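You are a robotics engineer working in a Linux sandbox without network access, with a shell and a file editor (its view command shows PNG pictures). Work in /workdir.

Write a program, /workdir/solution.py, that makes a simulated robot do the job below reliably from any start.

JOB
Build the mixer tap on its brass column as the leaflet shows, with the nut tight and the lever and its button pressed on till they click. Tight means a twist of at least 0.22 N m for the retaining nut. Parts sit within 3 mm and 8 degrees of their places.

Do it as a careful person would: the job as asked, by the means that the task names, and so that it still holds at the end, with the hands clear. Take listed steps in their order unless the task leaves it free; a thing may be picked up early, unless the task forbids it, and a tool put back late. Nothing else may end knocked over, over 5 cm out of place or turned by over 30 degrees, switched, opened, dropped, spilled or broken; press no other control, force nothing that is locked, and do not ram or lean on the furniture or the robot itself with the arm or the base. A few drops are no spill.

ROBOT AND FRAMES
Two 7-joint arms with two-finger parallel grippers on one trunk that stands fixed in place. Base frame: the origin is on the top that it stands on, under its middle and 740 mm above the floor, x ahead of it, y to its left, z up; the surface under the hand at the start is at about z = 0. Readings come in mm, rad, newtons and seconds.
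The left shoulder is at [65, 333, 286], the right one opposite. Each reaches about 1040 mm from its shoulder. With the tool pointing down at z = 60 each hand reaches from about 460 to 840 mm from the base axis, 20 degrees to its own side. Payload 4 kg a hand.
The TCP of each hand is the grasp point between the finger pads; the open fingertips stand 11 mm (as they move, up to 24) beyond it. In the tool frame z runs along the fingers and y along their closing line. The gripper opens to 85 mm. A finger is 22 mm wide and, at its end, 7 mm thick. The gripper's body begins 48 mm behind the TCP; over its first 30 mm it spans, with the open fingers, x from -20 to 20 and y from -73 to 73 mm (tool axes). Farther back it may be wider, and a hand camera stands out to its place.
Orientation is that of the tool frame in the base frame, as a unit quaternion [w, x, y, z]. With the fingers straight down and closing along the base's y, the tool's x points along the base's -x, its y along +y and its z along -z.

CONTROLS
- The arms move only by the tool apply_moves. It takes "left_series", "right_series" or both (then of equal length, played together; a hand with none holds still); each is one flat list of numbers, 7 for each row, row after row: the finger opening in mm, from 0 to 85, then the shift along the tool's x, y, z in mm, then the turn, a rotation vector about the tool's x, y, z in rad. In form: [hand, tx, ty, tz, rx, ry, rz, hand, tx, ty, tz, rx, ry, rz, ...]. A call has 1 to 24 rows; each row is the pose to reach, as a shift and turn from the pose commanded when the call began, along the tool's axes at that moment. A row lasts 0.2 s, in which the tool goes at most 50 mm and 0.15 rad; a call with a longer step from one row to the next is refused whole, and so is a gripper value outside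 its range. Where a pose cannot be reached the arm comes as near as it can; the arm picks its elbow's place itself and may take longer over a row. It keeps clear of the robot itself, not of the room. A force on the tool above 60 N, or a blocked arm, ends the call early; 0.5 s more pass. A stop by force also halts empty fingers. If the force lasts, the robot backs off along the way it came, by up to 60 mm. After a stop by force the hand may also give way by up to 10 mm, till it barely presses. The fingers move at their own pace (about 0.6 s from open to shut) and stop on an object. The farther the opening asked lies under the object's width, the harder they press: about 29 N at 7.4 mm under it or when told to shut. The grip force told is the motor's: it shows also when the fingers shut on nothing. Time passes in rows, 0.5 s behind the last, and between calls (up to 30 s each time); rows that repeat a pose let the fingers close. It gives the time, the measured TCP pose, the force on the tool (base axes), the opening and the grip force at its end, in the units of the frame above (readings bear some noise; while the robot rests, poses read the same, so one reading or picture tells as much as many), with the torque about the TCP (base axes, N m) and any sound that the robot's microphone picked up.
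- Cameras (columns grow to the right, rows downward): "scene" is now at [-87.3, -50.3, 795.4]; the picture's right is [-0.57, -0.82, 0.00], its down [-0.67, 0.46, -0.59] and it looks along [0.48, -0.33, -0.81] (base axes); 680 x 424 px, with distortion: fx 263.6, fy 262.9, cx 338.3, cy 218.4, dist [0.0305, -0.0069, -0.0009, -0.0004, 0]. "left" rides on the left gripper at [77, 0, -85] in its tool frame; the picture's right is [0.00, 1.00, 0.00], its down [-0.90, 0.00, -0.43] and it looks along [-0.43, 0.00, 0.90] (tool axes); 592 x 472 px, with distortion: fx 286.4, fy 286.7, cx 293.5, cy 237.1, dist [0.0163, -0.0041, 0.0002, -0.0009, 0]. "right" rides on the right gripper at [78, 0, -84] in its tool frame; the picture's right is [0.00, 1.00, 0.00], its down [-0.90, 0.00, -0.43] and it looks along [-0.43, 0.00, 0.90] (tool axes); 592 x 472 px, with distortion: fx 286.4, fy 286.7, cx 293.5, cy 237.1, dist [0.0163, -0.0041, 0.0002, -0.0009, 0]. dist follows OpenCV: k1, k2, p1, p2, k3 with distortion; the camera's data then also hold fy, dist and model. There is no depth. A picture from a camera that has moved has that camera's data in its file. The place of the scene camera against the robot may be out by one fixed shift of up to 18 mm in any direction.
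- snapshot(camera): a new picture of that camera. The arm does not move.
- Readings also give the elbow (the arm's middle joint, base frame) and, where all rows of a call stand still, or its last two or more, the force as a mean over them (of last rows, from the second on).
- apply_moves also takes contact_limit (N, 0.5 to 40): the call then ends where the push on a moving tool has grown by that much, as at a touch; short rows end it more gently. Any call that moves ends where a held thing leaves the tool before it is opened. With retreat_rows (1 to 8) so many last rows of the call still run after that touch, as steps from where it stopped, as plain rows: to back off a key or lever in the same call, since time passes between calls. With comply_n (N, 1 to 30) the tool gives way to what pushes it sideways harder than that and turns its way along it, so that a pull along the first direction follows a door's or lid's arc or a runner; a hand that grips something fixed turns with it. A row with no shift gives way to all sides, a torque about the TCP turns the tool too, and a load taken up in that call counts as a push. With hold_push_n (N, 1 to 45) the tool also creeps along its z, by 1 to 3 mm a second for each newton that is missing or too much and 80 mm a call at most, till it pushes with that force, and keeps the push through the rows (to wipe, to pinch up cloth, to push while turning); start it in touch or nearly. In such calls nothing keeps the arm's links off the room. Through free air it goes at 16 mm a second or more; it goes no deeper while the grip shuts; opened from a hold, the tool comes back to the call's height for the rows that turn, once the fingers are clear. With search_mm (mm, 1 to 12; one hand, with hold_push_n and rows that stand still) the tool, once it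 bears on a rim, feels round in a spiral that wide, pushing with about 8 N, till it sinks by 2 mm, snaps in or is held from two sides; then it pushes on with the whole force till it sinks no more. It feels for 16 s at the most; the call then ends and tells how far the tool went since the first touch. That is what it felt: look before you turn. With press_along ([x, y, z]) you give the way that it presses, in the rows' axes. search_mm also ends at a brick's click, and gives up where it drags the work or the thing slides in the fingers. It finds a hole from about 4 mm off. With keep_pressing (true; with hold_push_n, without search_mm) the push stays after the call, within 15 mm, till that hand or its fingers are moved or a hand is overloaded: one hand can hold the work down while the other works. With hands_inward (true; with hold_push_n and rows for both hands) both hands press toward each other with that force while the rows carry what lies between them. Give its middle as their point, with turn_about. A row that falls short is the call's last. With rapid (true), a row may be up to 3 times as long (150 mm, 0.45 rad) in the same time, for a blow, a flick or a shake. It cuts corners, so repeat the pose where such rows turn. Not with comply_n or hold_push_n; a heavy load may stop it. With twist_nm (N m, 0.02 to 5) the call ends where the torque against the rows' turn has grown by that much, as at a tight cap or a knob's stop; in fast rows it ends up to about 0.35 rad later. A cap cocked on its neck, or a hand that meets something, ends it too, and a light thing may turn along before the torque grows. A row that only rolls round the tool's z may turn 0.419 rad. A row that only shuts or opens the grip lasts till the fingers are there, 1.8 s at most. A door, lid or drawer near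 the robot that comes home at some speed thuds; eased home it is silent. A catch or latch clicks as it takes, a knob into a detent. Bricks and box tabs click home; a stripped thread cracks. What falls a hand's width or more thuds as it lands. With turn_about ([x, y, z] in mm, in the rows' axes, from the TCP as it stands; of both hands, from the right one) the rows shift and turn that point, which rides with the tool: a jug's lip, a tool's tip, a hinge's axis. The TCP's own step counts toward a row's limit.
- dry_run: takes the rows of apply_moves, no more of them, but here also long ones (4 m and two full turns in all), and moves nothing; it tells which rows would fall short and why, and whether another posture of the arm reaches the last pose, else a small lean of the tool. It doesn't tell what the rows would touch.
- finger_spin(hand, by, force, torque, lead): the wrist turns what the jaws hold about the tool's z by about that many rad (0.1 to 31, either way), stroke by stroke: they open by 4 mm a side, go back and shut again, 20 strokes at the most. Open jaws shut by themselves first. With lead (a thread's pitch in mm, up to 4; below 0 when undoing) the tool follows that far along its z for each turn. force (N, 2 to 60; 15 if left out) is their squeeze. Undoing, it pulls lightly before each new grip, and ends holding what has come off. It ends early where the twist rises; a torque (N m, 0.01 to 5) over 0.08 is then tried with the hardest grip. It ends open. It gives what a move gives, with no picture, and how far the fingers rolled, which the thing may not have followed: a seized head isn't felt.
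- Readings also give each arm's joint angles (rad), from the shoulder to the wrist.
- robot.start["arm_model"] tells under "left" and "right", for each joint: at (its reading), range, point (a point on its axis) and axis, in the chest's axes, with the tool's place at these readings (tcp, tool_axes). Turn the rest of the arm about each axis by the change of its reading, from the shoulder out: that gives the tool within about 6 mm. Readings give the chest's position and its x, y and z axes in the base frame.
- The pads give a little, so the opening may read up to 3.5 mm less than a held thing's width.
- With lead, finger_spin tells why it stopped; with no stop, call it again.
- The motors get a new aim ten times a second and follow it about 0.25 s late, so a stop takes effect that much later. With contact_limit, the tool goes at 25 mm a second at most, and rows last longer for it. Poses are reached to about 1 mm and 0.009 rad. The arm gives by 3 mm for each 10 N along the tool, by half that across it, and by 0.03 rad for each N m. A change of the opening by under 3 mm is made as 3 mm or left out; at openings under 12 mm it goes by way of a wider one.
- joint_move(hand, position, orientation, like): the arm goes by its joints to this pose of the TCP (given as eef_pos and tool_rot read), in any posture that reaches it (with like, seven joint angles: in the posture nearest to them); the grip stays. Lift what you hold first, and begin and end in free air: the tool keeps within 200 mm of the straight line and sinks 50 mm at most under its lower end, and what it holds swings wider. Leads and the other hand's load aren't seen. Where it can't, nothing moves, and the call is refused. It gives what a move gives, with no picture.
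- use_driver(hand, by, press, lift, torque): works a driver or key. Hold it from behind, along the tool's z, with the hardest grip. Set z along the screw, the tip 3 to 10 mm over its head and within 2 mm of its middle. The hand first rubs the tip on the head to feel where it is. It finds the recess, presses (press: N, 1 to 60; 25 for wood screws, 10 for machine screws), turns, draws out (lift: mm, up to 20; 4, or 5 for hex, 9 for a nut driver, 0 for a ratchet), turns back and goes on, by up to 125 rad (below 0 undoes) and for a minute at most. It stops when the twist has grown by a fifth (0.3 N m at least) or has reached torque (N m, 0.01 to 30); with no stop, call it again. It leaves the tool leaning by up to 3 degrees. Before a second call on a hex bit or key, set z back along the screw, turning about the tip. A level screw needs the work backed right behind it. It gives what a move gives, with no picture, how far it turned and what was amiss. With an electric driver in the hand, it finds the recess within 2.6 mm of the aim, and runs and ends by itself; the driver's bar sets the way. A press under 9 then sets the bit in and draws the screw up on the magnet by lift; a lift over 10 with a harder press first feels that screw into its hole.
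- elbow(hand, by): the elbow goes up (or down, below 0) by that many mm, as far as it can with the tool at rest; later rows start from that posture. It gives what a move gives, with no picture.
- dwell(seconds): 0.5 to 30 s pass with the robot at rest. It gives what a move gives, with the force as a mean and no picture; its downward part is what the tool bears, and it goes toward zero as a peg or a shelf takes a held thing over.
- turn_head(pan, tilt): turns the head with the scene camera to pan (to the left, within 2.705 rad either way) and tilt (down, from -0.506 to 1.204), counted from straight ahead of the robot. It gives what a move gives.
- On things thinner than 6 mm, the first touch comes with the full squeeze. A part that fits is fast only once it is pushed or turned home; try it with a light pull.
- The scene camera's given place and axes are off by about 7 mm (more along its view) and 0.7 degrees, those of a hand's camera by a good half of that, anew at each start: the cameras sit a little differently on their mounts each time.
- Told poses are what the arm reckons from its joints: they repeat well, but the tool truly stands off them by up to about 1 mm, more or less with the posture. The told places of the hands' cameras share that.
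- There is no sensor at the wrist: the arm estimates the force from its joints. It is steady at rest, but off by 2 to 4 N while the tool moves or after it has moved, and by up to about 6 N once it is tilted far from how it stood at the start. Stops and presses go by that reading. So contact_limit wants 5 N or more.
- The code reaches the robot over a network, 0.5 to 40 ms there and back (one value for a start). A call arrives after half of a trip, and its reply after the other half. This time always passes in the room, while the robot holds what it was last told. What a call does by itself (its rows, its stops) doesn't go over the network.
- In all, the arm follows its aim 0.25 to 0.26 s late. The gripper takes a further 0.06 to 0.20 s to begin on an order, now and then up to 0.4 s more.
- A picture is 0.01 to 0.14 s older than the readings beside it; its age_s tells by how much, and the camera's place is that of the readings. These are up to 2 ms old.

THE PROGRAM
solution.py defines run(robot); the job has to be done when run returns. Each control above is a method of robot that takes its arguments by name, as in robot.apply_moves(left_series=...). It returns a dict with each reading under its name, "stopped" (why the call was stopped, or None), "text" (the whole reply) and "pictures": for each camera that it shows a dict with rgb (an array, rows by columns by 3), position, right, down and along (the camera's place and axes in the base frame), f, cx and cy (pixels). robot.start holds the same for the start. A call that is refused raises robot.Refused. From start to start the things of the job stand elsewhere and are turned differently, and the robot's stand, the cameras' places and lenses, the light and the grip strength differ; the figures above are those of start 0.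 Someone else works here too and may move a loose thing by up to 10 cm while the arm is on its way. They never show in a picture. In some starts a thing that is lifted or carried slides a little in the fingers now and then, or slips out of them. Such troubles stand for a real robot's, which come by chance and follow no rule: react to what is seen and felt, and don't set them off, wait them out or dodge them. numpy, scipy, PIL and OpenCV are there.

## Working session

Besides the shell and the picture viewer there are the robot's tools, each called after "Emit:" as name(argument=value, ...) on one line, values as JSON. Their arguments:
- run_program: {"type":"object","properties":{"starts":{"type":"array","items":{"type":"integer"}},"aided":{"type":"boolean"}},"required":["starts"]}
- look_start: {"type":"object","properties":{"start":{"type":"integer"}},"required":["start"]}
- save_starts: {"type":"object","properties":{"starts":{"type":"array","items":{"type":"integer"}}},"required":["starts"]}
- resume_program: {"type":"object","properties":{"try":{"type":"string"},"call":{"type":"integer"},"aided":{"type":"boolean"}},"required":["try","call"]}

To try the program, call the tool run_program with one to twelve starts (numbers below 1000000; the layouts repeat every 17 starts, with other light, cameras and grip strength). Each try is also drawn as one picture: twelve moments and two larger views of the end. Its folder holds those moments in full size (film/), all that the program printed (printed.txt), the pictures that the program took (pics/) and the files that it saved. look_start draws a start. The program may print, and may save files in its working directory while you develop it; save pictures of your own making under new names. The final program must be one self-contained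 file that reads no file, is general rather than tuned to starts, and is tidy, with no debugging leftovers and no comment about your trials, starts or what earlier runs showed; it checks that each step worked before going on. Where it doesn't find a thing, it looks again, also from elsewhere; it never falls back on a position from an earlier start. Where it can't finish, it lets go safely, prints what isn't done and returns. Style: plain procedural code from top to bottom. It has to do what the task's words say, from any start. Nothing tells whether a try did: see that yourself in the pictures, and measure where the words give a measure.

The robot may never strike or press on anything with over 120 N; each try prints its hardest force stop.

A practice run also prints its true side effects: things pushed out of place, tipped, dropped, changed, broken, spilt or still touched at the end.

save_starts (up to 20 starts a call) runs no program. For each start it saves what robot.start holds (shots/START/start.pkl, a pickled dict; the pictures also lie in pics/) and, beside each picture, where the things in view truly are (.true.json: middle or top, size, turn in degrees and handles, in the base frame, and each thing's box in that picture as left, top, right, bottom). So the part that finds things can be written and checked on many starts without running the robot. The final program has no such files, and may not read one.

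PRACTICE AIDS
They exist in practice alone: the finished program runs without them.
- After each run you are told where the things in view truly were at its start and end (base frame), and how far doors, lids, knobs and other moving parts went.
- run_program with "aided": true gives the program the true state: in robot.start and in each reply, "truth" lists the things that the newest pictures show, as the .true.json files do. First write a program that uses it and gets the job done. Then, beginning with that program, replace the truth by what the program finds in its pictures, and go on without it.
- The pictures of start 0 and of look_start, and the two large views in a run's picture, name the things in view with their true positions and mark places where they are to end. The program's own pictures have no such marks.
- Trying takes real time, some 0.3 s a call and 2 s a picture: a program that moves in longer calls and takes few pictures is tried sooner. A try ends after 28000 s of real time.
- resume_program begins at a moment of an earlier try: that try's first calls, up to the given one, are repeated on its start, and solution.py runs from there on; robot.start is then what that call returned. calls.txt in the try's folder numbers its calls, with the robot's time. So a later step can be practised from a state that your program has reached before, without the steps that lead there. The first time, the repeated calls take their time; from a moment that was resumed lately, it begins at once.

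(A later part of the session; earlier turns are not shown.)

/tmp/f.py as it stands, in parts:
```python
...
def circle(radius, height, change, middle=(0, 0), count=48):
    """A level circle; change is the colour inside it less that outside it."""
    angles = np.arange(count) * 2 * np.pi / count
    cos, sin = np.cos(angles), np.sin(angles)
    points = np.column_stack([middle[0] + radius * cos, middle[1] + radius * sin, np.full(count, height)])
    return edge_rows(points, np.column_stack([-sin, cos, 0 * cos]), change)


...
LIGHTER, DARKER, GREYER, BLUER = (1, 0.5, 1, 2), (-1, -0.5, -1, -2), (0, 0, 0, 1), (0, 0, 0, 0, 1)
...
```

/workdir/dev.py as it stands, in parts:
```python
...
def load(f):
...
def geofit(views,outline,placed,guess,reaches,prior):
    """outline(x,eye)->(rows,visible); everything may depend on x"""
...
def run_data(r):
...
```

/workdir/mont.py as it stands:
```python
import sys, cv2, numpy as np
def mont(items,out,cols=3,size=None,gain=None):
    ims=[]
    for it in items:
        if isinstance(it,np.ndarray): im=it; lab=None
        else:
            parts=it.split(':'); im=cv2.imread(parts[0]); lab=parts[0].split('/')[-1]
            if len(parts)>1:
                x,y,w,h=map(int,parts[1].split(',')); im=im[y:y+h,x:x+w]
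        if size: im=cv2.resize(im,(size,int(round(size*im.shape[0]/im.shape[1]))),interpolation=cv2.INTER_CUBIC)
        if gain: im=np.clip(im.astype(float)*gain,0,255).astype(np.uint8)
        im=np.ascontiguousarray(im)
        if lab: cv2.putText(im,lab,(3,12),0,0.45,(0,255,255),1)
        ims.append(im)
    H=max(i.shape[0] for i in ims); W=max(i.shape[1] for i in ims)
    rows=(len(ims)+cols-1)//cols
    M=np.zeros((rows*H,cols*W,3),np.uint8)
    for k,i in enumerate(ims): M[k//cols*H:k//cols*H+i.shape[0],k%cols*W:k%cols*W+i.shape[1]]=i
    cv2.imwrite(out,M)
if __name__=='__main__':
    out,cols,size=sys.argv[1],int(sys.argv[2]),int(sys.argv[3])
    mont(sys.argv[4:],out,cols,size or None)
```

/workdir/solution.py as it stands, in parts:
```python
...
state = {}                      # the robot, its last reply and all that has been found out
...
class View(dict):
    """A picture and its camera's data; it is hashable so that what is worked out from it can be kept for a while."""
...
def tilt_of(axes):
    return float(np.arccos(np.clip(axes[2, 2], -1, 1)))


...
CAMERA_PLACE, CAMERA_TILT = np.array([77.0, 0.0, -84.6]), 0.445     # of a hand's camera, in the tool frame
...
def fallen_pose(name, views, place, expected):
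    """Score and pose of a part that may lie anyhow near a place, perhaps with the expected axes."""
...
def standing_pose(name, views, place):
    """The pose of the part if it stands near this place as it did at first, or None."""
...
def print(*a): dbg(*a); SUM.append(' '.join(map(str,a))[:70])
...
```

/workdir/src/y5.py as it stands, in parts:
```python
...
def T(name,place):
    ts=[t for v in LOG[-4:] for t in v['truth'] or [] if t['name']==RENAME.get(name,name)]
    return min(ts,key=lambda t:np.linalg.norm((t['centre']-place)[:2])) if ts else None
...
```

View /workdir/v/a.png

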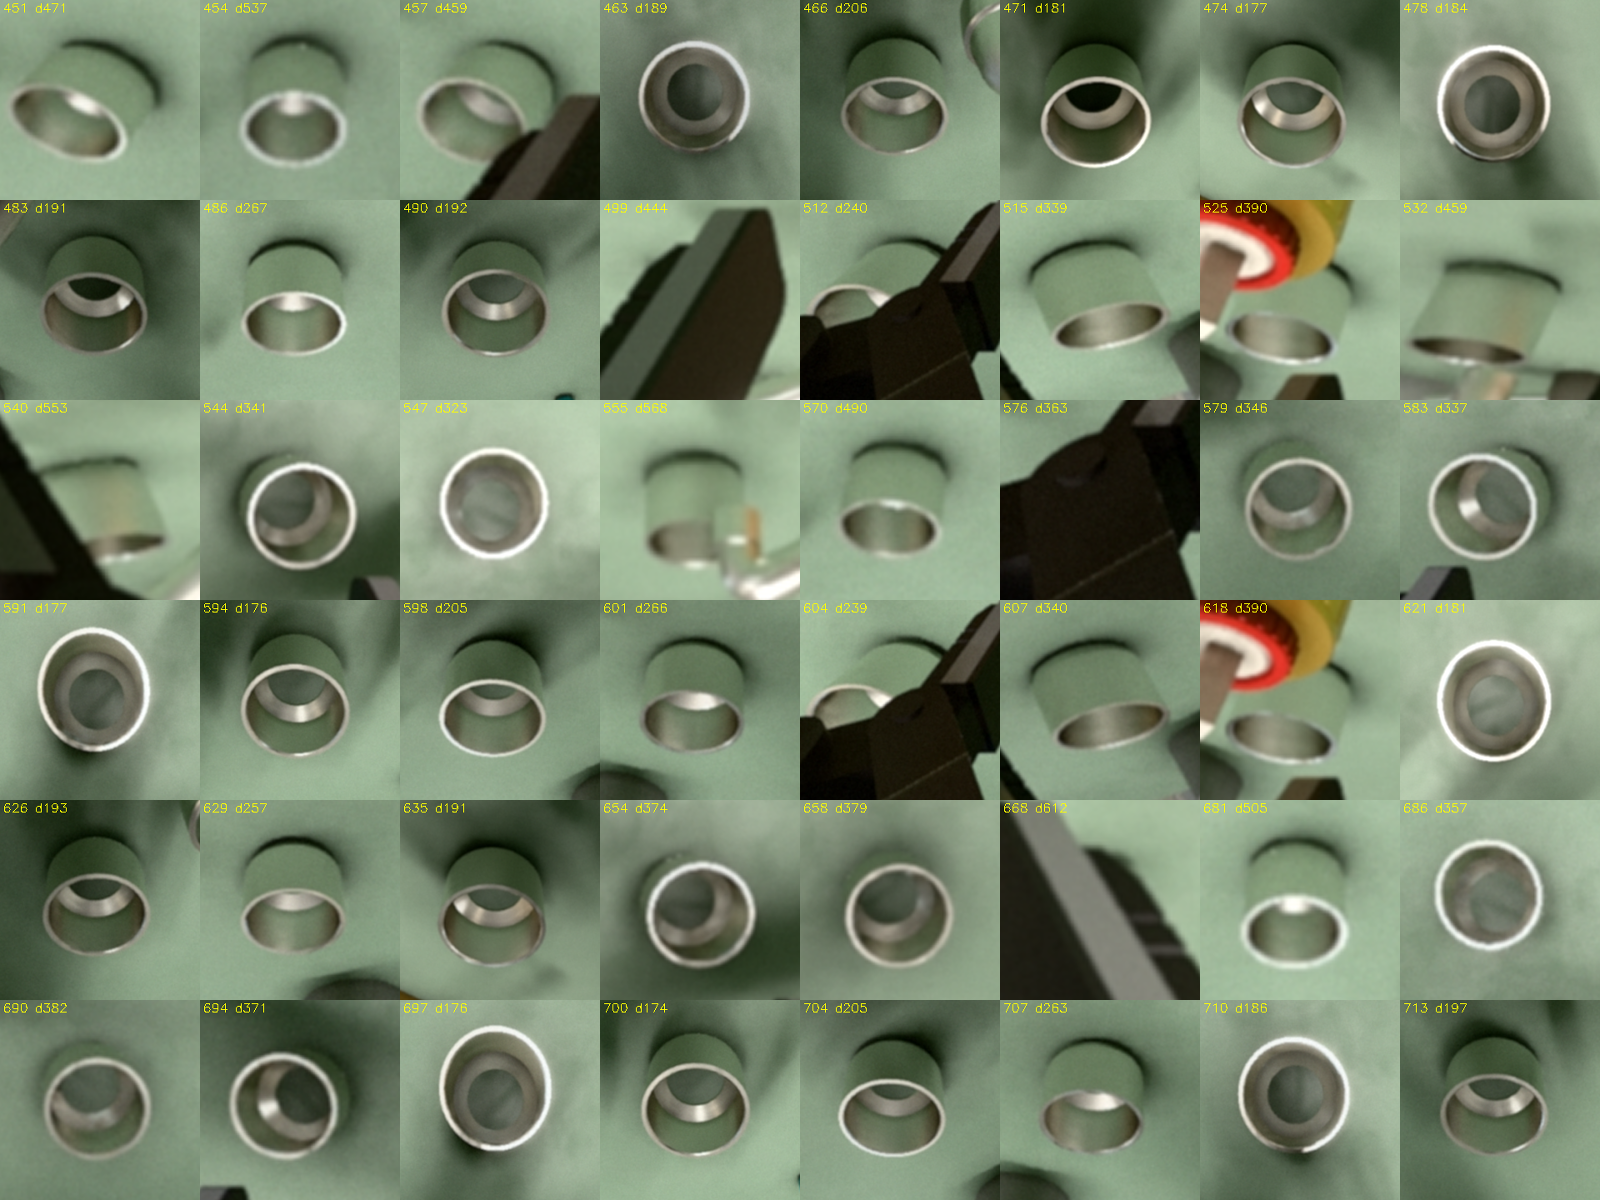

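Emit:
run_program(starts=[7214], aided=true)

```text
start 7214: the program ran to its end; ended at 1055 s after 544 calls; force stops 0; side effects: none; picture: runs/059_start7214/film.png
truly, at the start (base frame, mm): foot ring middle [298.0, 232.0, 6.0], turned -6.0 degrees; glide ring middle [23.0, 167.0, 4.0], turned 68.0 degrees; swivel spout middle [218.0, 446.0, 29.0], turned 125.0 degrees; glide ring middle [439.0, -122.0, 4.0], turned 8.0 degrees; mixer cartridge middle [261.0, 150.0, 35.0], turned 81.0 degrees; cover dome middle [108.0, -34.0, 22.0], turned -107.0 degrees; retaining nut middle [341.0, -205.0, 15.0], turned 106.0 degrees; tap lever middle [168.0, -236.0, 17.0], turned -100.0 degrees; cover button middle [313.0, -60.0, 8.0], turned -159.0 degrees; spout rest middle [395.0, 338.0, 23.0], turned 0.0 degrees; leaflet middle [578.0, 173.0, 133.0], turned -87.0 degrees; filter cartridge middle [355.0, 705.0, 48.0], turned 50.0 degrees; filter cartridge middle [255.0, 725.0, 48.0], turned 0.0 degrees
truly, at the end (base frame, mm): foot ring middle [385.0, 65.0, 26.0], turned -29.0 degrees; glide ring middle [385.0, 65.0, 36.0], turned 111.0 degrees; swivel spout middle [311.0, 63.0, 78.0], turned -89.0 degrees; glide ring middle [385.0, 65.0, 87.0], turned 31.0 degrees; cover dome middle [385.0, 64.0, 112.0], turned -84.0 degrees; tap lever middle [348.0, 64.0, 153.0], turned -89.0 degrees; cover button middle [385.0, 65.0, 166.0], turned 171.0 degrees; spout rest middle [395.0, 338.0, 23.0], turned 0.0 degrees; leaflet middle [578.0, 173.0, 133.0], turned -87.0 degrees; filter cartridge middle [285.0, 635.0, 48.0], turned 25.0 degrees
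Trying again, since that ring is not the foot ring. | Trying again, since that ring is not the foot ring. | Trying again, since the left arm was stopped on its way: stopped in ro | The tap is built.
```

```bash
cd /workdir; grep -n "STOP\|Trying\|study\|poses\|standing\|turn\|T near\|known" runs/059_start7214/log.txt | cut -c1-220; cat t_fall.py | head -60; grep -l "T near.* 1[6-8][0-9]" runs/*/log.txt | head -30
```

```text
10:Trying again, since that ring is not the foot ring.
15:Trying again, since that ring is not the foot ring.
136:  STOP 429 apply_moves stopped in row 3 (left hand): the held thing left the tool; the commanded pose is now the measured one
138:Trying again, since the left arm was stopped on its way: stopped in row 3 (left hand): the held thing left the tool; the commanded pose is now the measured one.
139: study button [346. -78.   7.] 84
140:  T near [349.0, -78.0, 9.0] 90 -114.0
141: standing button [348. -78.  -0.] 0.43
142: poses [(0.75, 0.0), (0.79, 1.6), (0.76, 2.8)]
144: turn cost 12.2 880 2
145: turn right from 1.57 to 0.0 leans 0.69 0.88 [ 400. -166.    1.]
146: turn hover 0.81 [ 0.1 -0.2  0. ]
151: study button [ 400. -166.    8.] 89
152:  T near [401.0, -167.0, 8.0] 0 148.0
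153: standing button [ 400. -167.    0.] 0.87
exec(open('dev.py').read())
def sil(v,name,p,A,c,R,size=230):
    im=crop(v,c,R,size); px=project(v,np.array(c,float)); k=size/(2*R*286/np.linalg.norm(camera_pose(v)[0]-c))
    yy,xx=np.mgrid[:size,:size]; pix=np.stack([(xx-size/2)/k+px[0],(yy-size/2)/k+px[1]],-1).reshape(-1,2)
    eye=camera_pose(v)[0]; rays=on_plane(v,pix,-50)-eye; rays=np.float32(rays/np.linalg.norm(rays,axis=1,keepdims=True))
    for b in BODIES[name]:
        m=covered(b,p[None],A[None],eye,rays,0).reshape(size,size).astype(np.uint8)
        cv2.drawContours(im,cv2.findContours(m,cv2.RETR_LIST,cv2.CHAIN_APPROX_NONE)[0],-1,(255,0,255),1)
    return im
def tilt_of(A): return round(float(np.degrees(np.arccos(np.clip(A[2,2],-1,1)))))
if __name__=='__main__' and sys.argv[0]=='t_fall.py':
  ims=[]
  for f in sorted(glob.glob('runs/036*/data.pkl')):
    lab='36_'+f.split('start')[1].split('/')[0]; d=get(lab); L=d['log']
    for i,v in enumerate(L):
        if 'toppled' in v['tag'] and 'toppled' not in L[i-1]['tag']:
            n=v['tag'][:-8]; eye=camera_pose(v)[0]
            ts=[t for t in v['truth'] if NAMES.get(t['name'])==n]
            if not ts: continue
            t=min(ts,key=lambda t:np.linalg.norm(t['centre']-eye)); c=np.array(t['centre'],float)
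            V=L[i-1:i+2]; t0=time.time()
            found=poses_at(n,V,c+[6,-5,0]); s,p,A=found[0]
            print(lab,i,n,t['tilt'],[(round(float(s),2),tilt_of(A)) for s,p,A in found],np.round(p+A@extent(n)[0]-c,1),round(time.time()-t0,1))
            R={'spout':115,'button':18,'cartridge':48,'limiter ring':28}.get(n,42)
            for w in V[:2]: im=sil(w,n,p,A,c,R); cv2.putText(im,f"{lab} {i} t{t['tilt']} {tilt_of(A)}",(3,14),0,0.45,(0,255,255),1); ims.append(im)
  mont(ims,'v/a.png',8,230)
runs/039_start302/log.txt
runs/039_start303/log.txt
runs/043_start3013/log.txt
runs/043_start3014/log.txt
runs/043_start3015/log.txt
runs/043_start3016/log.txt
runs/043_start3017/log.txt
runs/043_start3018/log.txt
runs/045_start5009/log.txt
runs/047_start3400/log.txt
runs/048_start3420/log.txt
runs/048_start3429/log.txt
runs/048_start3432/log.txt
runs/049_start3405/log.txt
runs/049_start3408/log.txt
runs/049_start3410/log.txt
runs/049_start3415/log.txt
runs/049_start3421/log.txt
runs/049_start3423/log.txt
runs/049_start3428/log.txt
runs/049_start3429/log.txt
runs/049_start3433/log.txt
runs/054_start6001/log.txt
```

```bash
cd /workdir; cp final_058.py solution.py; cat > t_inv.py <<'E'
exec(open('dev.py').read())
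def pic_view(folder,n):
    f=glob.glob(f'{folder}/pics/{n:03d}_*.png')[0]; j=json.load(open(f[:-4]+'.json')); cam=f.split('_')[-1][:-4]
    A=np.column_stack([j['right'],j['down'],j['along']]); u,_,vt=np.linalg.svd(A); A=u@vt
    c,s=np.cos(CAMERA_TILT),np.sin(CAMERA_TILT); R=np.column_stack([[0,1,0],[-c,0,-s],[-s,0,c]]); T=A@R.T
    p=np.array(j['position'],float)
    return View(camera=cam,rgb=cv2.imread(f)[:,:,::-1].copy(),dist=np.array(j['dist'],float),told=(p,A),lens=np.array([[j['f'],0,j['cx']],[0,j['fy'],j['cy']],[0,0,1.]]),tool=(p-T@CAMERA_PLACE,T),width=85.)
GROUPS=[[463,466,471,474],[478,483,486,490],[591,594,598,601],[621,626,629,635],[697,700,704,707],[710,713,718,725]]
if sys.argv[0]=='t_inv.py':
    d=run_data('059_start7214'); state['built']=['foot ring','glide ring','spout','glide ring','cartridge','nut','limiter ring']; state['top']=152
    for g in GROUPS:
        V=[pic_view('runs/058_start7214',n) for n in g]; place=np.array([186,-15,21.])
        print(g,[standing_pose(n,V,place) is not None for n in ('dome','foot ring','glide ring','spout','lever')])
        for n in('dome','lever'):
            s,ly=fallen_pose(n,V,place,np.eye(3)); print('  ',n,round(float(s),2),round(tilt_of(ly[1]),2),np.round(ly[0]))
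E
OMP_NUM_THREADS=1 python t_inv.py; cat t_alike.py
```

```text
 standing dome [192.  -9.  -0.] 0.14
 standing foot ring [191. -12.   0.] 0.09
 standing glide ring [191. -12.   0.] 0.08
 standing spout [181.  -5.  11.] 0.11
 standing spout [188. -30.  23.] 0.08
 standing spout [187.  -6.  29.] 0.05
 standing lever [206. -29.   0.] 0.07
 standing lever [198.   3.   0.] 0.06
 standing lever [171.   5.  -0.] 0.06
 standing lever [163. -22.  -0.] 0.07
[463, 466, 471, 474] [False, False, False, False, False]
 poses [(0.34, 1.0), (0.34, 1.0), (0.35, 2.1)]
   dome 0.35 2.09 [205. -10.  43.]
 poses [(0.19, 0.4), (0.24, 1.6), (0.2, 2.8)]
   lever 0.24 1.64 [183. -24.  35.]
 standing dome [191. -18.  -0.] 0.09
 standing foot ring [189. -22.   0.] 0.1
 standing glide ring [187. -22.   0.] 0.08
 standing spout [176. -14.  13.] 0.09
 standing spout [204.  -5.  28.] 0.08
 standing lever [170. -32.   0.] 0.04
 standing lever [199. -36.  -0.] 0.07
 standing lever [176.   6.   0.] 0.06
[478, 483, 486, 490] [False, False, False, False, False]
 poses [(0.34, 0.9), (0.34, 0.9), (0.32, 3.1)]
   dome 0.34 2.24 [167. -21.  49.]
 poses [(0.2, 0.8), (0.23, 1.6), (0.2, 3.0)]
   lever 0.23 1.61 [165.   3.  28.]
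 standing dome [193. -19.  -0.] 0.12
 standing foot ring [191. -13.   0.] 0.15
 standing glide ring [191. -12.   0.] 0.1
 standing spout [177. -17.   3.] 0.09
 standing spout [187. -26.  30.] 0.04
 standing lever [205.  -2.  -0.] 0.05
 standing lever [166. -30.   0.] 0.06
 standing lever [202. -31.   0.] 0.09
 standing lever [179.  -0.   0.] 0.06
[591, 594, 598, 601] [False, False, False, False, False]
 poses [(0.36, 0.8), (0.37, 1.0), (0.36, 2.4)]
   dome 0.37 2.18 [167. -11.  49.]
 poses [(0.2, 0.4), (0.25, 1.6), (0.25, 2.9)]
   lever 0.25 1.57 [193.  11.  42.]
 standing dome [184. -12.  -0.] 0.11
 standing foot ring [178. -13.   0.] 0.08
 standing glide ring [185. -17.  -0.] 0.14
 standing spout [174. -15.  13.] 0.09
 standing spout [166. -13.  27.] 0.06
 standing lever [169. -31.  -0.] 0.05
 standing lever [198.  -4.  -0.] 0.05
 standing lever [199. -36.   0.] 0.05
[621, 626, 629, 635] [False, False, False, False, False]
 poses [(0.35, 0.5), (0.34, 1.1), (0.33, 3.1)]
   dome 0.35 2.62 [185.  -6.  53.]
 poses [(0.22, 0.6), (0.24, 1.5), (0.21, 3.1)]
   lever 0.24 1.51 [194.  10.  28.]
 standing dome [191. -21.  -0.] 0.13
 standing foot ring [191. -18.   0.] 0.1
 standing glide ring [191. -18.   0.] 0.09
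 standing spout [176. -17.  13.] 0.09
 standing spout [187. -23.  26.] 0.04
 standing lever [206.  -2.   0.] 0.04
 standing lever [201. -31.  -0.] 0.07
 standing lever [167. -31.   0.] 0.06
[697, 700, 704, 707] [False, False, False, False, False]
 poses [(0.37, 1.0), (0.37, 1.0), (0.37, 2.4)]
   dome 0.37 2.17 [166. -12.  49.]
 poses [(0.21, 0.6), (0.27, 1.6), (0.26, 2.8)]
   lever 0.27 1.62 [191.  12.  43.]
 standing dome [190. -11.   0.] 0.1
 standing foot ring [191. -11.   0.] 0.07
 standing glide ring [191. -11.  -0.] 0.09
 standing spout [175. -14.  11.] 0.11
 standing spout [183.   9.  27.] 0.06
 standing spout [177. -32.  24.] 0.07
 standing lever [201. -34.   0.] 0.05
 standing lever [204.  -0.   0.] 0.05
 standing lever [170.   3.  -0.] 0.05
[710, 713, 718, 725] [False, False, False, False, False]
 poses [(0.37, 0.9), (0.36, 2.1), (0.38, 2.1)]
   dome 0.38 2.07 [205. -22.  43.]
 poses [(0.22, 0.8), (0.23, 1.4), (0.21, 2.7)]
   lever 0.23 1.36 [161.  -5.  30.]
exec(open('dev.py').read())
import re
def dbg(*a): pass
ORDER=[s[0] for s in STEPS]
for f in sorted(glob.glob('runs/05*/log.txt')):
    lines=open(f).read().split('\n'); jobs=[]; cur=None
    for l in lines:
        m=re.match(r' study (.*) \[(.*)\] (\d+)',l)
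        if m: cur=(m[1],np.array(m[2].split(),float),int(m[3]))
        if l.startswith(' poses') and cur and PARTS[cur[0]]['tint']==GREY: jobs.append(cur); cur=None
    if not jobs or not os.path.exists(f.replace('log.txt','data.pkl')): continue
    r=f.split('/')[1]
    try: d=run_data(r)
    except Exception as e: print(r,'ERR',e); continue
    for name,place,i in jobs:
        V=[v for v in d['log'][i:i+4] if 'study' in v['tag']]
        if len(V)<2: continue
        ts=[t for v in V for t in v['truth'] or [] if t['name'] in NAMES]
        if not ts: continue
        t=min(ts,key=lambda t:np.hypot(*(t['centre']-place)[:2]))
        k=ORDER.index(name); state['built']=ORDER[:k]; state['top']=STEPS[k][1]
        t0=time.time(); own=fallen_pose(name,V,place,np.eye(3))[0]
        if own<0.38: continue
        sc={o:round(float(fallen_pose(o,V,place,np.eye(3))[0]),2) for o in set(ORDER[k+1:]) if o!=name and PARTS[o]['tint']==GREY}
        print(r,name,round(float(own),2),'TRUE',NAMES[t['name']],t['tilt'],round(np.hypot(*(t['centre']-place)[:2])),sc,round(time.time()-t0),flush=True)
```

```bash
cd /workdir; grep -A9 "study dome" runs/0[45]*/log.txt | grep "T near\|poses\| turn \|standing dome" | cut -c1-170 | grep -v "standing dome.* 0\.[01]" | head -90; sed -n 1,149p src/k_handle.py
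```

```text
runs/040_start1006/log.txt- standing dome [ 192. -629.   -0.] 0.83
runs/040_start1012/log.txt- standing dome [ 379. -939.    0.] 0.76
runs/040_start1014/log.txt- standing dome [ 298. -397.    0.] 0.95
runs/040_start1018/log.txt- standing dome [ 419. -603.   -0.] 0.83
runs/041_start1006/log.txt- standing dome [ 209. -635.   -0.] 0.82
runs/041_start2000/log.txt- standing dome [ 298. -397.   -0.] 0.86
runs/041_start2002/log.txt- standing dome [ 449. -643.   -0.] 0.82
runs/043_start3010/log.txt-  T near [137.0, 20.0, 22.0] 0 -13.0
runs/043_start3010/log.txt- standing dome [137.  20.  -0.] 0.74
runs/043_start3013/log.txt-  T near [311.0, -169.0, 22.0] 0 91.0
runs/043_start3013/log.txt- standing dome [ 312. -170.   -0.] 0.88
runs/043_start3014/log.txt-  T near [268.0, -444.0, 22.0] 0 -18.0
runs/043_start3014/log.txt- standing dome [ 267. -443.    0.] 0.88
runs/043_start3014/log.txt-  T near [241.0, -44.0, 22.0] 0 72.0
runs/043_start3014/log.txt- standing dome [240. -44.   0.] 0.82
runs/043_start3014/log.txt-  T near [294.0, 20.0, 22.0] 180 -129.0
runs/043_start3014/log.txt-  T near [414.0, -668.0, 29.0] 90 115.0
runs/043_start3014/log.txt- poses [(0.65, 1.4), (0.76, 1.6), (0.67, 1.6)]
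runs/043_start3014/log.txt- turn cost 10.2 220
runs/043_start3014/log.txt- turn right from 1.57 to 0.49 leans 0.29 0.79 [ 259. -660.   14.]
runs/043_start3014/log.txt- turn hover 0.78 [-0.3  0.   0.3]
runs/043_start3014/log.txt-  T near [255.0, -663.0, 22.0] 0 8.0
runs/043_start3014/log.txt- standing dome [ 254. -663.   -0.] 0.87
runs/043_start3015/log.txt-  T near [108.0, -34.0, 22.0] 0 -107.0
runs/043_start3015/log.txt- standing dome [108. -34.  -0.] 0.83
runs/043_start3016/log.txt-  T near [355.0, -82.0, 22.0] 0 -103.0
runs/043_start3016/log.txt- standing dome [355. -82.  -0.] 0.77
runs/043_start3017/log.txt-  T near [379.0, -618.0, 22.0] 0 -73.0
runs/043_start3017/log.txt- standing dome [ 379. -617.   -0.] 0.68
runs/043_start3018/log.txt-  T near [378.0, -938.0, 22.0] 0 25.0
runs/043_start3018/log.txt- standing dome [ 379. -939.    0.] 0.85
runs/047_start3400/log.txt-  T near [291.0, -747.0, 22.0] 0 -31.0
runs/047_start3400/log.txt- standing dome [ 291. -746.    0.] 0.87
runs/047_start3400/log.txt-  T near [384.0, -385.0, 112.0] 2 11.0
runs/047_start3400/log.txt-  T near [384.0, -385.0, 112.0] 2 11.0
runs/047_start3400/log.txt-  T near [384.0, -385.0, 112.0] 2 11.0
runs/047_start3401/log.txt-  T near [137.0, 20.0, 22.0] 0 -13.0
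runs/047_start3401/log.txt- standing dome [137.  20.  -0.] 0.78
runs/047_start3401/log.txt-  T near [335.0, 115.0, 112.0] 1 90.0
runs/047_start3401/log.txt- poses [(0.0, 0.8), (0.0, 2.0), (0.0, 2.8)]
runs/047_start3402/log.txt-  T near [429.0, -305.0, 22.0] 0 -177.0
runs/047_start3402/log.txt- standing dome [ 429. -305.   -0.] 0.82
runs/047_start3404/log.txt-  T near [312.0, -168.0, 22.0] 0 91.0
runs/047_start3404/log.txt- standing dome [ 311. -169.   -0.] 0.85
runs/048_start3420/log.txt- standing dome [ 213. -472.   -0.] 0.86
runs/048_start3429/log.txt-  T near [362.0, -234.0, 22.0] 0 160.0
runs/048_start3429/log.txt- standing dome [ 363. -234.   -0.] 0.8
runs/048_start3431/log.txt-  T near [189.0, -732.0, 22.0] 0 156.0
runs/048_start3431/log.txt- standing dome [ 190. -732.   -0.] 0.87
runs/048_start3432/log.txt-  T near [419.0, -604.0, 22.0] 0 12.0
runs/048_start3432/log.txt- standing dome [ 419. -604.   -0.] 0.73
runs/049_start3405/log.txt-  T near [268.0, -444.0, 22.0] 0 -18.0
runs/049_start3405/log.txt- standing dome [ 267. -443.   -0.] 0.85
runs/049_start3405/log.txt-  T near [240.0, -44.0, 22.0] 0 72.0
runs/049_start3405/log.txt- standing dome [239. -43.  -0.] 0.82
runs/049_start3408/log.txt-  T near [379.0, -618.0, 22.0] 0 -73.0
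runs/049_start3408/log.txt- standing dome [ 379. -618.   -0.] 0.8
runs/049_start3410/log.txt-  T near [336.0, -617.0, 22.0] 0 172.0
runs/049_start3410/log.txt- standing dome [ 337. -617.   -0.] 0.79
runs/049_start3415/log.txt-  T near [419.0, -604.0, 22.0] 0 12.0
runs/049_start3415/log.txt- standing dome [ 419. -604.   -0.] 0.71
runs/049_start3418/log.txt-  T near [137.0, 20.0, 22.0] 0 -13.0
runs/049_start3418/log.txt- standing dome [137.  19.  -0.] 0.64
runs/049_start3421/log.txt-  T near [311.0, -169.0, 22.0] 0 91.0
runs/049_start3421/log.txt- standing dome [ 311. -169.   -0.] 0.87
runs/049_start3423/log.txt-  T near [108.0, -34.0, 22.0] 0 -107.0
runs/049_start3423/log.txt- standing dome [108. -34.  -0.] 0.67
runs/049_start3423/log.txt-  T near [88.0, 53.0, 22.0] 180 -27.0
runs/049_start3423/log.txt- poses [(0.41, 0.9), (0.41, 0.9), (0.39, 2.5)]
runs/049_start3423/log.txt-  T near [410.0, -178.0, 30.0] 90 -151.0
runs/049_start3423/log.txt- poses [(0.61, 1.3), (0.72, 1.6), (0.64, 1.8)]
runs/049_start3423/log.txt- turn cost 10.0 420 4
runs/049_start3423/log.txt- turn right from 1.57 to 0.49 leans 0.29 0.79 [ 405. -173.   14.]
runs/049_start3423/log.txt- turn hover 0.76 [ 0.8 -0.3  0.8]
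runs/049_start3423/log.txt-  T near [400.0, -162.0, 22.0] 0 7.0
runs/049_start3423/log.txt- standing dome [ 400. -162.   -0.] 0.84
runs/049_start3429/log.txt-  T near [378.0, -183.0, 22.0] 0 155.0
runs/049_start3429/log.txt- standing dome [ 379. -183.   -0.] 0.86
runs/049_start3433/log.txt-  T near [181.0, -254.0, 22.0] 0 172.0
runs/049_start3433/log.txt- standing dome [ 181. -254.   -0.] 0.86
runs/054_start6001/log.txt-  T near [291.0, -747.0, 22.0] 0 -31.0
runs/054_start6001/log.txt- standing dome [ 291. -747.   -0.] 0.75
runs/054_start6001/log.txt-  T near [170.0, -827.0, 22.0] 180 -79.0
runs/054_start6001/log.txt- poses [(0.39, 1.5), (0.4, 1.6), (0.4, 1.6)]
runs/054_start6001/log.txt- turn cost 12.8 162 2
runs/054_start6001/log.txt- turn right from 1.57 to 0.49 leans 0.29 0.79 [ 259. -660.   14.]
runs/054_start6001/log.txt- turn hover 0.32 [0.3 0.9 1. ]
runs/054_start6001/log.txt-  T near [170.0, -827.0, 22.0] 180 -79.0
runs/054_start6001/log.txt-  T near [170.0, -827.0, 22.0] 180 -79.0
runs/054_start6001/log.txt-  T near [310.0, -608.0, 29.0] 90 -29.0


# ---------------------------------------------------------------- handling a part
# A hold is the part's pose in the tool's frame.

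def hub_outline(eye):
    """The top face of the spout's hub, and its lower opening as it is seen through it."""
    opening = circle(23.3, 0, (0.3, 0.5, 1), count=96)
    through = opening[:, :2] + (eye[:2] - opening[:, :2]) * 42 / eye[2]
    face = [circle(22.5, 42, np.negative(GREYER)), circle(26.7, 42, GREYER)]
    return np.vstack(face + [opening[np.hypot(*through.T) < 21]])


def slid(hold, numbers):
    """The spout's hold after it has slid forward and up, tipped between the pads and spun about its tube."""
    ahead = unit(np.cross([0, 1, 0], hold[1][:, 2]))
    shift = numbers[0] * ahead + numbers[1] * np.cross(ahead, [0, 1, 0])
    tip, spin = turn([0, numbers[2], 0]), turn(numbers[3] * unit(TUBE[1] - TUBE[0]))
    pads = UP * (fingertip(PARTS["spout"]["grip"][0]) - 13)
    return compose((pads + shift - tip @ pads, tip), compose(hold, (TUBE[0] - spin @ TUBE[0], spin)))


def sight_hub():
    """The spout's hold as a picture of its hub shows it; unchanged if the hub cannot be made out."""
    hold, view = state["held"]["pose"], look(state["held"]["hand"])
    tag('held', 'spout') #DBG
    numbers, met = fit([view], hub_outline, lambda values, _: (*compose(view["tool"], slid(hold, values)), None),
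                       np.zeros(4), (20, 12, 8, 5, 3, 2, 2), (5, 5, 0.15, 0.15))
    dbg('  hub', np.round(numbers[:2], 1), np.round(np.degrees(numbers[2:]), 1), round(met, 2)) #DBG
    return slid(hold, numbers) if met > 0.25 else hold


def look_again(name, hand, grip, lying, view):
    """Brings the open hand near to its grip and measures the part once more. Gives the part's pose."""
    state["bad grips"].append((hand, compose(lying, grip)))
    travel(hand, *backed(compose(lying, grip), HOVER), approach_opening(name, PARTS[name]["grip"][0]))
    state["bad grips"].pop()
    hover = look(hand)
    tag('hover', name) #DBG
    state["views"].append(hover)
    position, axes, met = measure(name, [hover], *lying, lying_freedom(name))
    dbg(' hover', np.round(position - lying[0], 1), round(met, 2)) #DBG
    least, farthest = (0.18, 10) if name == "spout" else (0.3, 6)
    if met < least or np.linalg.norm(position - lying[0]) > farthest:
        doubt(name, lying[0], 0.5)
        raise Trouble("the %s is no longer where it was" % name)
    if name in ("foot ring", "glide ring") and (footness([view, hover], position) > 0) != (name == "foot ring"):
        doubt(name, state.pop("last seen")[0])
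        raise Trouble("that ring is not the %s" % name)
    lying = measure(name, [view, hover], position, axes, lying_freedom(name), (3, 2))[:2]
    truth_lying(name, lying) #DBG
    return lying


def take(name, hand, grip, lying, width, leeway):
    """Brings the fingers round the part, which they may miss by leeway, shuts them and lifts it."""
    aim = compose(lying, grip)
    stop = follow(hand, line(pose(hand), backed(aim, 45)) + line(backed(aim, 45), aim, 4), contact_limit=7)
    if stop and np.linalg.norm(pose(hand)[0] - aim[0]) > leeway:
        state["bad grips"].append((hand, aim))
        raise Trouble("a finger met something beside the %s" % name)
    if not stop:
        settle(hand, *aim)
    asked = width - 12 if width > 40 else 0     # shut on nothing, the tips would reach into the bench
    shut = set_opening(hand, asked)
    tool = pose(hand)
    dbg(' shut', shut) #DBG
    if abs(shut - width) > leeway + width / 40:
        set_opening(hand, approach_opening(name, width))
        state["bad grips"].append((hand, tool))
        state["upset"] |= shut > asked + 3
        raise Trouble("the fingers did not close on the %s as they should" % name)
    hold = inverse(grip)
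    hold = (hold[0] - tool[1].T @ (tool[0] - aim[0]) * [1, 0, 1], hold[1])
    state["held"] = {"hand": hand, "name": name, "pose": hold, "width": shut, "from": lying}
    truth_hold() #DBG
    doubt(None, lying[0])
    go(hand, line(tool, backed(tool, 20), 7) + line(backed(tool, 20), backed(tool, HOVER), 20), 0)


def holding_at(goal, height=0.0):
    """The tool's pose with the held part this high over a goal."""
    return compose(raised(goal, height), inverse(state["held"]["pose"]))


def carried():
    """The pose of the held part."""
    return compose(pose(state["held"]["hand"]), state["held"]["pose"])


def height_over(goal):
    return carried()[0][2] - goal[0][2]


def lost():
    """Whether the fingers no longer hold the part."""
    held = state["held"]
    return abs(state["reply"][held["hand"] + "_width"] - held["width"]) > 4


def lower(goal, height, force=7):
    """Lowers the held part slowly to this height over a goal. Gives whether it met something on the way."""
    stop = follow(state["held"]["hand"], line(holding_at(goal, height_over(goal)), holding_at(goal, height), 1.7),
                  contact_limit=force)
    if lost():
        raise Trouble("the %s slipped out" % state["held"]["name"])
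    return bool(stop)


def feel(reach):
    """Presses the held part, which bears on an edge, straight down and lets it feel round for the way in."""
    hand = state["held"]["hand"]
    tool = pose(hand)
    follow(hand, [tool] * 4, hold_push_n=10, search_mm=reach, press_along=(-tool[1][2]).tolist())
    dbg('  feel', np.round(pose(hand)[0] - tool[0], 1), str(state['reply']['stopped'])[:90]) #DBG
    if lost():
        raise Trouble("the %s slipped out" % state["held"]["name"])


def rise(hand, height):
    """Lifts the fingertips, and the underside of what they hold, to this height."""
    tool = pose(hand)
    climb = height + fingertip(state["opening"][hand]) + 8 - tool[0][2]
    if state["held"] and state["held"]["hand"] == hand:
        climb = max(climb, height - carried()[0][2])
    if climb > 0:
        clear = raised(tool, min(climb, 15))
        go(hand, line(tool, clear, 8) + line(clear, raised(tool, climb), 25))


def let_go(height, back=0):
    """Opens the fingers, draws them this far back and lifts their tips to this height."""
    held = state["held"]
    set_opening(held["hand"], approach_opening(held["name"], held["width"]))
    state["held"] = None
    if back:
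        go(held["hand"], line(pose(held["hand"]), backed(pose(held["hand"]), back), 8))
    rise(held["hand"], height)


def set_down(goal):
    """Stands the held part on the bench."""
    hand = state["held"]["hand"]
    travel(hand, *holding_at(goal, 70))
    go(hand, line(pose(hand), holding_at(goal, 35)))
    lower(goal, -15)
    state["last seen"] = (carried()[0] * [1, 1, 0] + goal[0] * UP, goal[1])
    state["doubts"] = [each for each in state["doubts"] if np.linalg.norm(each[1] - goal[0]) > 60]
    let_go(LOOSE_TOP, 60)
```

```bash
cd /workdir; cat mkres.py; cat src/m_start.py src/n_main.py; cat src/a_head.py; sed -n 395,440p runs/058_start7214/calls.txt | tr '\n' ';'
```

```text
import pickle,sys,subprocess,numpy as np
run,step=sys.argv[1],int(sys.argv[2])
d=pickle.load(open(f'/workdir/runs/{run}/data.pkl','rb'))
np.set_printoptions(precision=8)
keep=repr({k:d[k] for k in('mount','offset','column','front','model','chest','plate','leaflet')}).replace('array(','np.array(').replace('np.np.','np.')
subprocess.run(['./mk.sh','z_dev'])
open('solution.py','a').write(f'''
def restore(robot):
    state.clear()
    state.update({{"robot": robot, "reply": robot.start, "opening": dict.fromkeys(HANDS, 85.0), "parked": dict.fromkeys(HANDS, False), "held": None, "upset": True, "bench": {{}},
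        "built": [s[0] for s in STEPS[:{step}]], "top": STEPS[{step}][1], "clicks": 0, "swivel": 0.0, "poor eyes": [], "bad grips": [], "nut turned": 0.0, "done": {step}}})
    state.update({keep})
def _run(robot):
    restore(robot)
    try:
        for hand in HANDS: park(hand)
        survey(320)
        for step in STEPS[{step}:{step}+{sys.argv[3]}]:
            dbg('==',step[0],'call',CALLS[0]); do_step(*step)
    except Trouble as e: print('gave up',e)
    leave()
''')
if len(sys.argv)>4: open('solution.py','a').write(open(sys.argv[4]).read())


# ---------------------------------------------------------------- getting ready

def find_plate():
    """Finds the plate in the first pictures or, failing that, in new ones."""
    views = [as_view(camera, picture) for camera, picture in state["reply"]["pictures"].items()]
    score, middle, yaw = max((spot_plate(view) for view in views), key=FIRST)
    dbg('plate', round(score, 2), middle) #DBG
    for pan, tilt in product((0, -0.7, 0.7), (0.95, 0.7)):
        if score > 2.3:
            break
        for hand in HANDS:
            park(hand)
        call("turn_head", pan=pan, tilt=tilt)
        score, middle, yaw = max((spot_plate(look(camera)) for camera in ("scene",) + HANDS), key=FIRST)
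    if score <= 2.3:
        raise Trouble("the plate with the column was not found")
    state["plate"], state["front"] = middle * [1, 1, 0], turn((yaw + np.pi) * UP)
    state["leaflet"] = leaflet_block(state["plate"] + 65 * heading(yaw), yaw, 260)


def plate_views(hand, poses):
    views = []
    for tool in poses:
        if can_follow(hand, [tool]):
            travel(hand, *tool, 85)
            call("dwell", seconds=0.5)
            views.append(look(hand))
            tag('cal') #DBG
    return views


def calibrate(hand):
    """Looks at the plate from all round, to learn the column's place and how this hand's camera sits."""
    middle, yaw = state["plate"], bearing(-state["front"][:, 0])
    azimuth = bearing(middle - shoulder(hand))
    views = plate_views(hand, [(middle + 200 * UP, down(azimuth + roll)) for roll in (-2.4, -0.8, 0.8, 2.4)])
    state["offset"][hand] = told_offset(views)
    guesses = [middle] + [place for score, place, _ in map(spot_plate, views) if score > 1.5]
    guesses.append(np.median(guesses, axis=0))
    middle, yaw, mount, met = max((fit_plate(views, guess, yaw, np.zeros(6)) for guess in guesses), key=itemgetter(3))
    if met > 0.5:
        state["plate"] = middle
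        views += plate_views(hand, [(middle + height * UP - back * heading(yaw), down(yaw, lean))
                                    for height, lean, back in ((135, 0, 0), (150, 0.45, 30), (150, -0.3, 60))])
        state["offset"][hand] = told_offset(views)
        middle, yaw, mount, met = fit_plate(views, middle, yaw, mount)
    dbg('cal', hand, len(views), np.round(middle, 1), round(met, 2), np.round(mount[:3], 1)) #DBG
    if met <= 0.5:
        raise Trouble("the %s camera does not show the plate's marks" % hand)
    state["mount"][hand], state["column"][hand] = mount, middle
    state["plate"], state["front"] = middle, turn((yaw + np.pi) * UP)
    return views


def get_ready(robot):
    cameras = HANDS + ("scene",)
    state.clear()
    state.update({"robot": robot, "reply": robot.start, "model": robot.start["arm_model"],
                  "chest": np.array(robot.start["chest position"]), "opening": dict.fromkeys(HANDS, 85.0),
                  "parked": dict.fromkeys(HANDS, False), "held": None, "upset": False, "column": {}, "bench": {},
                  "mount": dict.fromkeys(cameras, np.zeros(6)), "offset": dict.fromkeys(cameras, np.zeros(3)),
                  "built": [], "top": STEPS[0][1], "swivel": 0.0, "clicks": 0, "nut turned": 0.0, "done": 0})
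    find_plate()
    for hand in HANDS:
        park(hand)
    views = []
    for hand in HANDS:
        if np.hypot(*(state["plate"] - shoulder(hand))[:2]) < 620:
            views += calibrate(hand)
    state["leaflet"] = find_leaflet(views)
    survey(320)
    state["leaflet"] = find_leaflet(views + state["views"])


def leave():
    """Stands a part that is still held on the bench, and takes both hands well clear."""
    for action in [recover] + [lambda hand=hand: park(hand) for hand in HANDS]:
        try:
            action()
        except Trouble as trouble:
            print("While leaving, %s." % trouble)


def run(robot):
    try:
        get_ready(robot)
        for step in STEPS:
            dbg('==',step[0],'call',CALLS[0],'t',state['reply']['t'],'q3',state['q3']); state['q3']=0 #DBG
            do_step(*step)
        keep_trying(3, straighten_spout, 0.019)
        print("The tap is built.")
    except Trouble as trouble:
        print("Giving up, since %s." % trouble)
        print("Not done: %s." % ", ".join([name for name, *_ in STEPS[state["done"]:]] or ["the last check"]))
    leave()
"""Builds the mixer tap on its brass column. Lengths are in mm, angles in rad, forces in N."""
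from functools import lru_cache
from itertools import islice, product
from operator import itemgetter

import cv2
import numpy as np
from scipy.spatial.transform import Rotation

HANDS = ("left", "right")
UP = np.array([0.0, 0.0, 1.0])
WRIST = 309.5                   # from the wrist's middle to the TCP
UPPER_ARM, FOREARM = 420.8, 314.3
FIRST = itemgetter(0)           # options and findings are tuples that begin with their cost or score

state = {}                      # the robot, its last reply and all that has been found out


class Trouble(Exception):
    """A step did not work out."""


class Missing(Trouble):
    """A part is nowhere to be seen."""


class View(dict):
    """A picture and its camera's data; it is hashable so that what is worked out from it can be kept for a while."""
    __hash__ = object.__hash__


# ---------------------------------------------------------------- geometry

def turn(vector):
    return Rotation.from_rotvec(np.asarray(vector, float)).as_matrix()


def rotvec(matrix):
    return Rotation.from_matrix(matrix).as_rotvec()


def unit(vector):
    return np.asarray(vector, float) / np.linalg.norm(vector)


def wrap(angle):
    return (angle + np.pi) % (2 * np.pi) - np.pi


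def heading(angle):
    return np.array([np.cos(angle), np.sin(angle), 0.0])


def bearing(vector):
    return float(np.arctan2(vector[1], vector[0]))


def tilt_of(axes):
    return float(np.arccos(np.clip(axes[2, 2], -1, 1)))


def compose(outer, inner):
    """A pose (position and axes) given within another one."""
    return outer[0] + outer[1] @ inner[0], outer[1] @ inner[1]


def inverse(frame):
    return -frame[1].T @ frame[0], frame[1].T


def raised(frame, height):
    return frame[0] + height * UP, frame[1]


def backed(tool, distance):
    return tool[0] - distance * tool[1][:, 2], tool[1]


def down(yaw, lean=0.0):
    """Tool axes with the fingers down and the camera toward yaw; lean tips the wrist toward the camera."""
    return turn(yaw * UP) @ turn([0, lean, 0]) @ np.diag([1.0, -1.0, -1.0])

395 793.6 s snapshot;396 793.7 s dry_run;397 798.3 s apply_moves;398 799.2 s apply_moves;399 802.4 s joint_move;400 802.5 s dry_run;401 804.4 s apply_moves;402 804.5 s snapshot;403 804.5 s dry_run;404 806.9 s apply_moves;405 806.9 s snapshot;406 807.0 s dry_run;407 810.3 s apply_moves;408 810.4 s snapshot;409 810.5 s dry_run;410 813.0 s apply_moves;411 813.0 s snapshot;412 823.3 s dry_run;413 825.8 s apply_moves;414 825.9 s snapshot;415 826.5 s dry_run;416 828.7 s apply_moves;417 828.7 s snapshot;418 829.4 s dry_run;419 833.4 s apply_moves;420 833.5 s dry_run;421 837.2 s apply_moves;422 837.2 s snapshot;423 837.9 s dry_run;424 840.9 s apply_moves;425 840.9 s snapshot;426 848.3 s dry_run;427 850.4 s apply_moves;428 850.4 s snapshot;429 851.1 s dry_run;430 855.5 s apply_moves;431 855.5 s dry_run;432 859.1 s apply_moves;433 859.1 s snapshot;434 859.9 s dry_run;435 864.2 s apply_moves;436 864.2 s snapshot;437 865.0 s dry_run;438 869.6 s apply_moves;439 872.5 s apply_moves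;440 872.5 s snapshot;
```

```bash
cd /workdir; cat > t_inv2.py <<'E'
exec(open('t_inv.py').read())
def dbg(*a): pass
d=run_data('059_start7214'); state['built']=['foot ring','glide ring','spout','glide ring','cartridge','nut','limiter ring']; state['top']=152
for g in GROUPS:
    V=[pic_view('runs/058_start7214',n) for n in g]
    def outline(x,eye):
        r=np.vstack([circle(x[2],x[4],DARKER),circle(x[3],x[4],LIGHTER)]); return r,np.ones(len(r),bool)
    x,m,E=geofit(V,outline,lambda x,v:(np.array([x[0],x[1],0]),np.eye(3),None),[186,-15,26.5,29,43],(4,3,2,2),[10,10,3,3,3])
    print(g,x,m)
E
OMP_NUM_THREADS=1 python t_inv2.py
```

```text
[463, 466, 471, 474] [186.01 -15.1   26.87  30.    42.35] 0.3856127934073468
[478, 483, 486, 490] [186.05 -15.42  26.72  29.99  42.58] 0.5442971742767282
[591, 594, 598, 601] [185.98 -15.03  26.91  29.99  42.95] 0.4005079026405939
[621, 626, 629, 635] [186.09 -15.41  26.88  30.01  42.66] 0.33516371517370364
[697, 700, 704, 707] [185.86 -14.96  26.95  29.97  42.83] 0.3863255965464665
[710, 713, 718, 725] [186.02 -15.14  26.93  29.99  42.41] 0.39941749331869625
```

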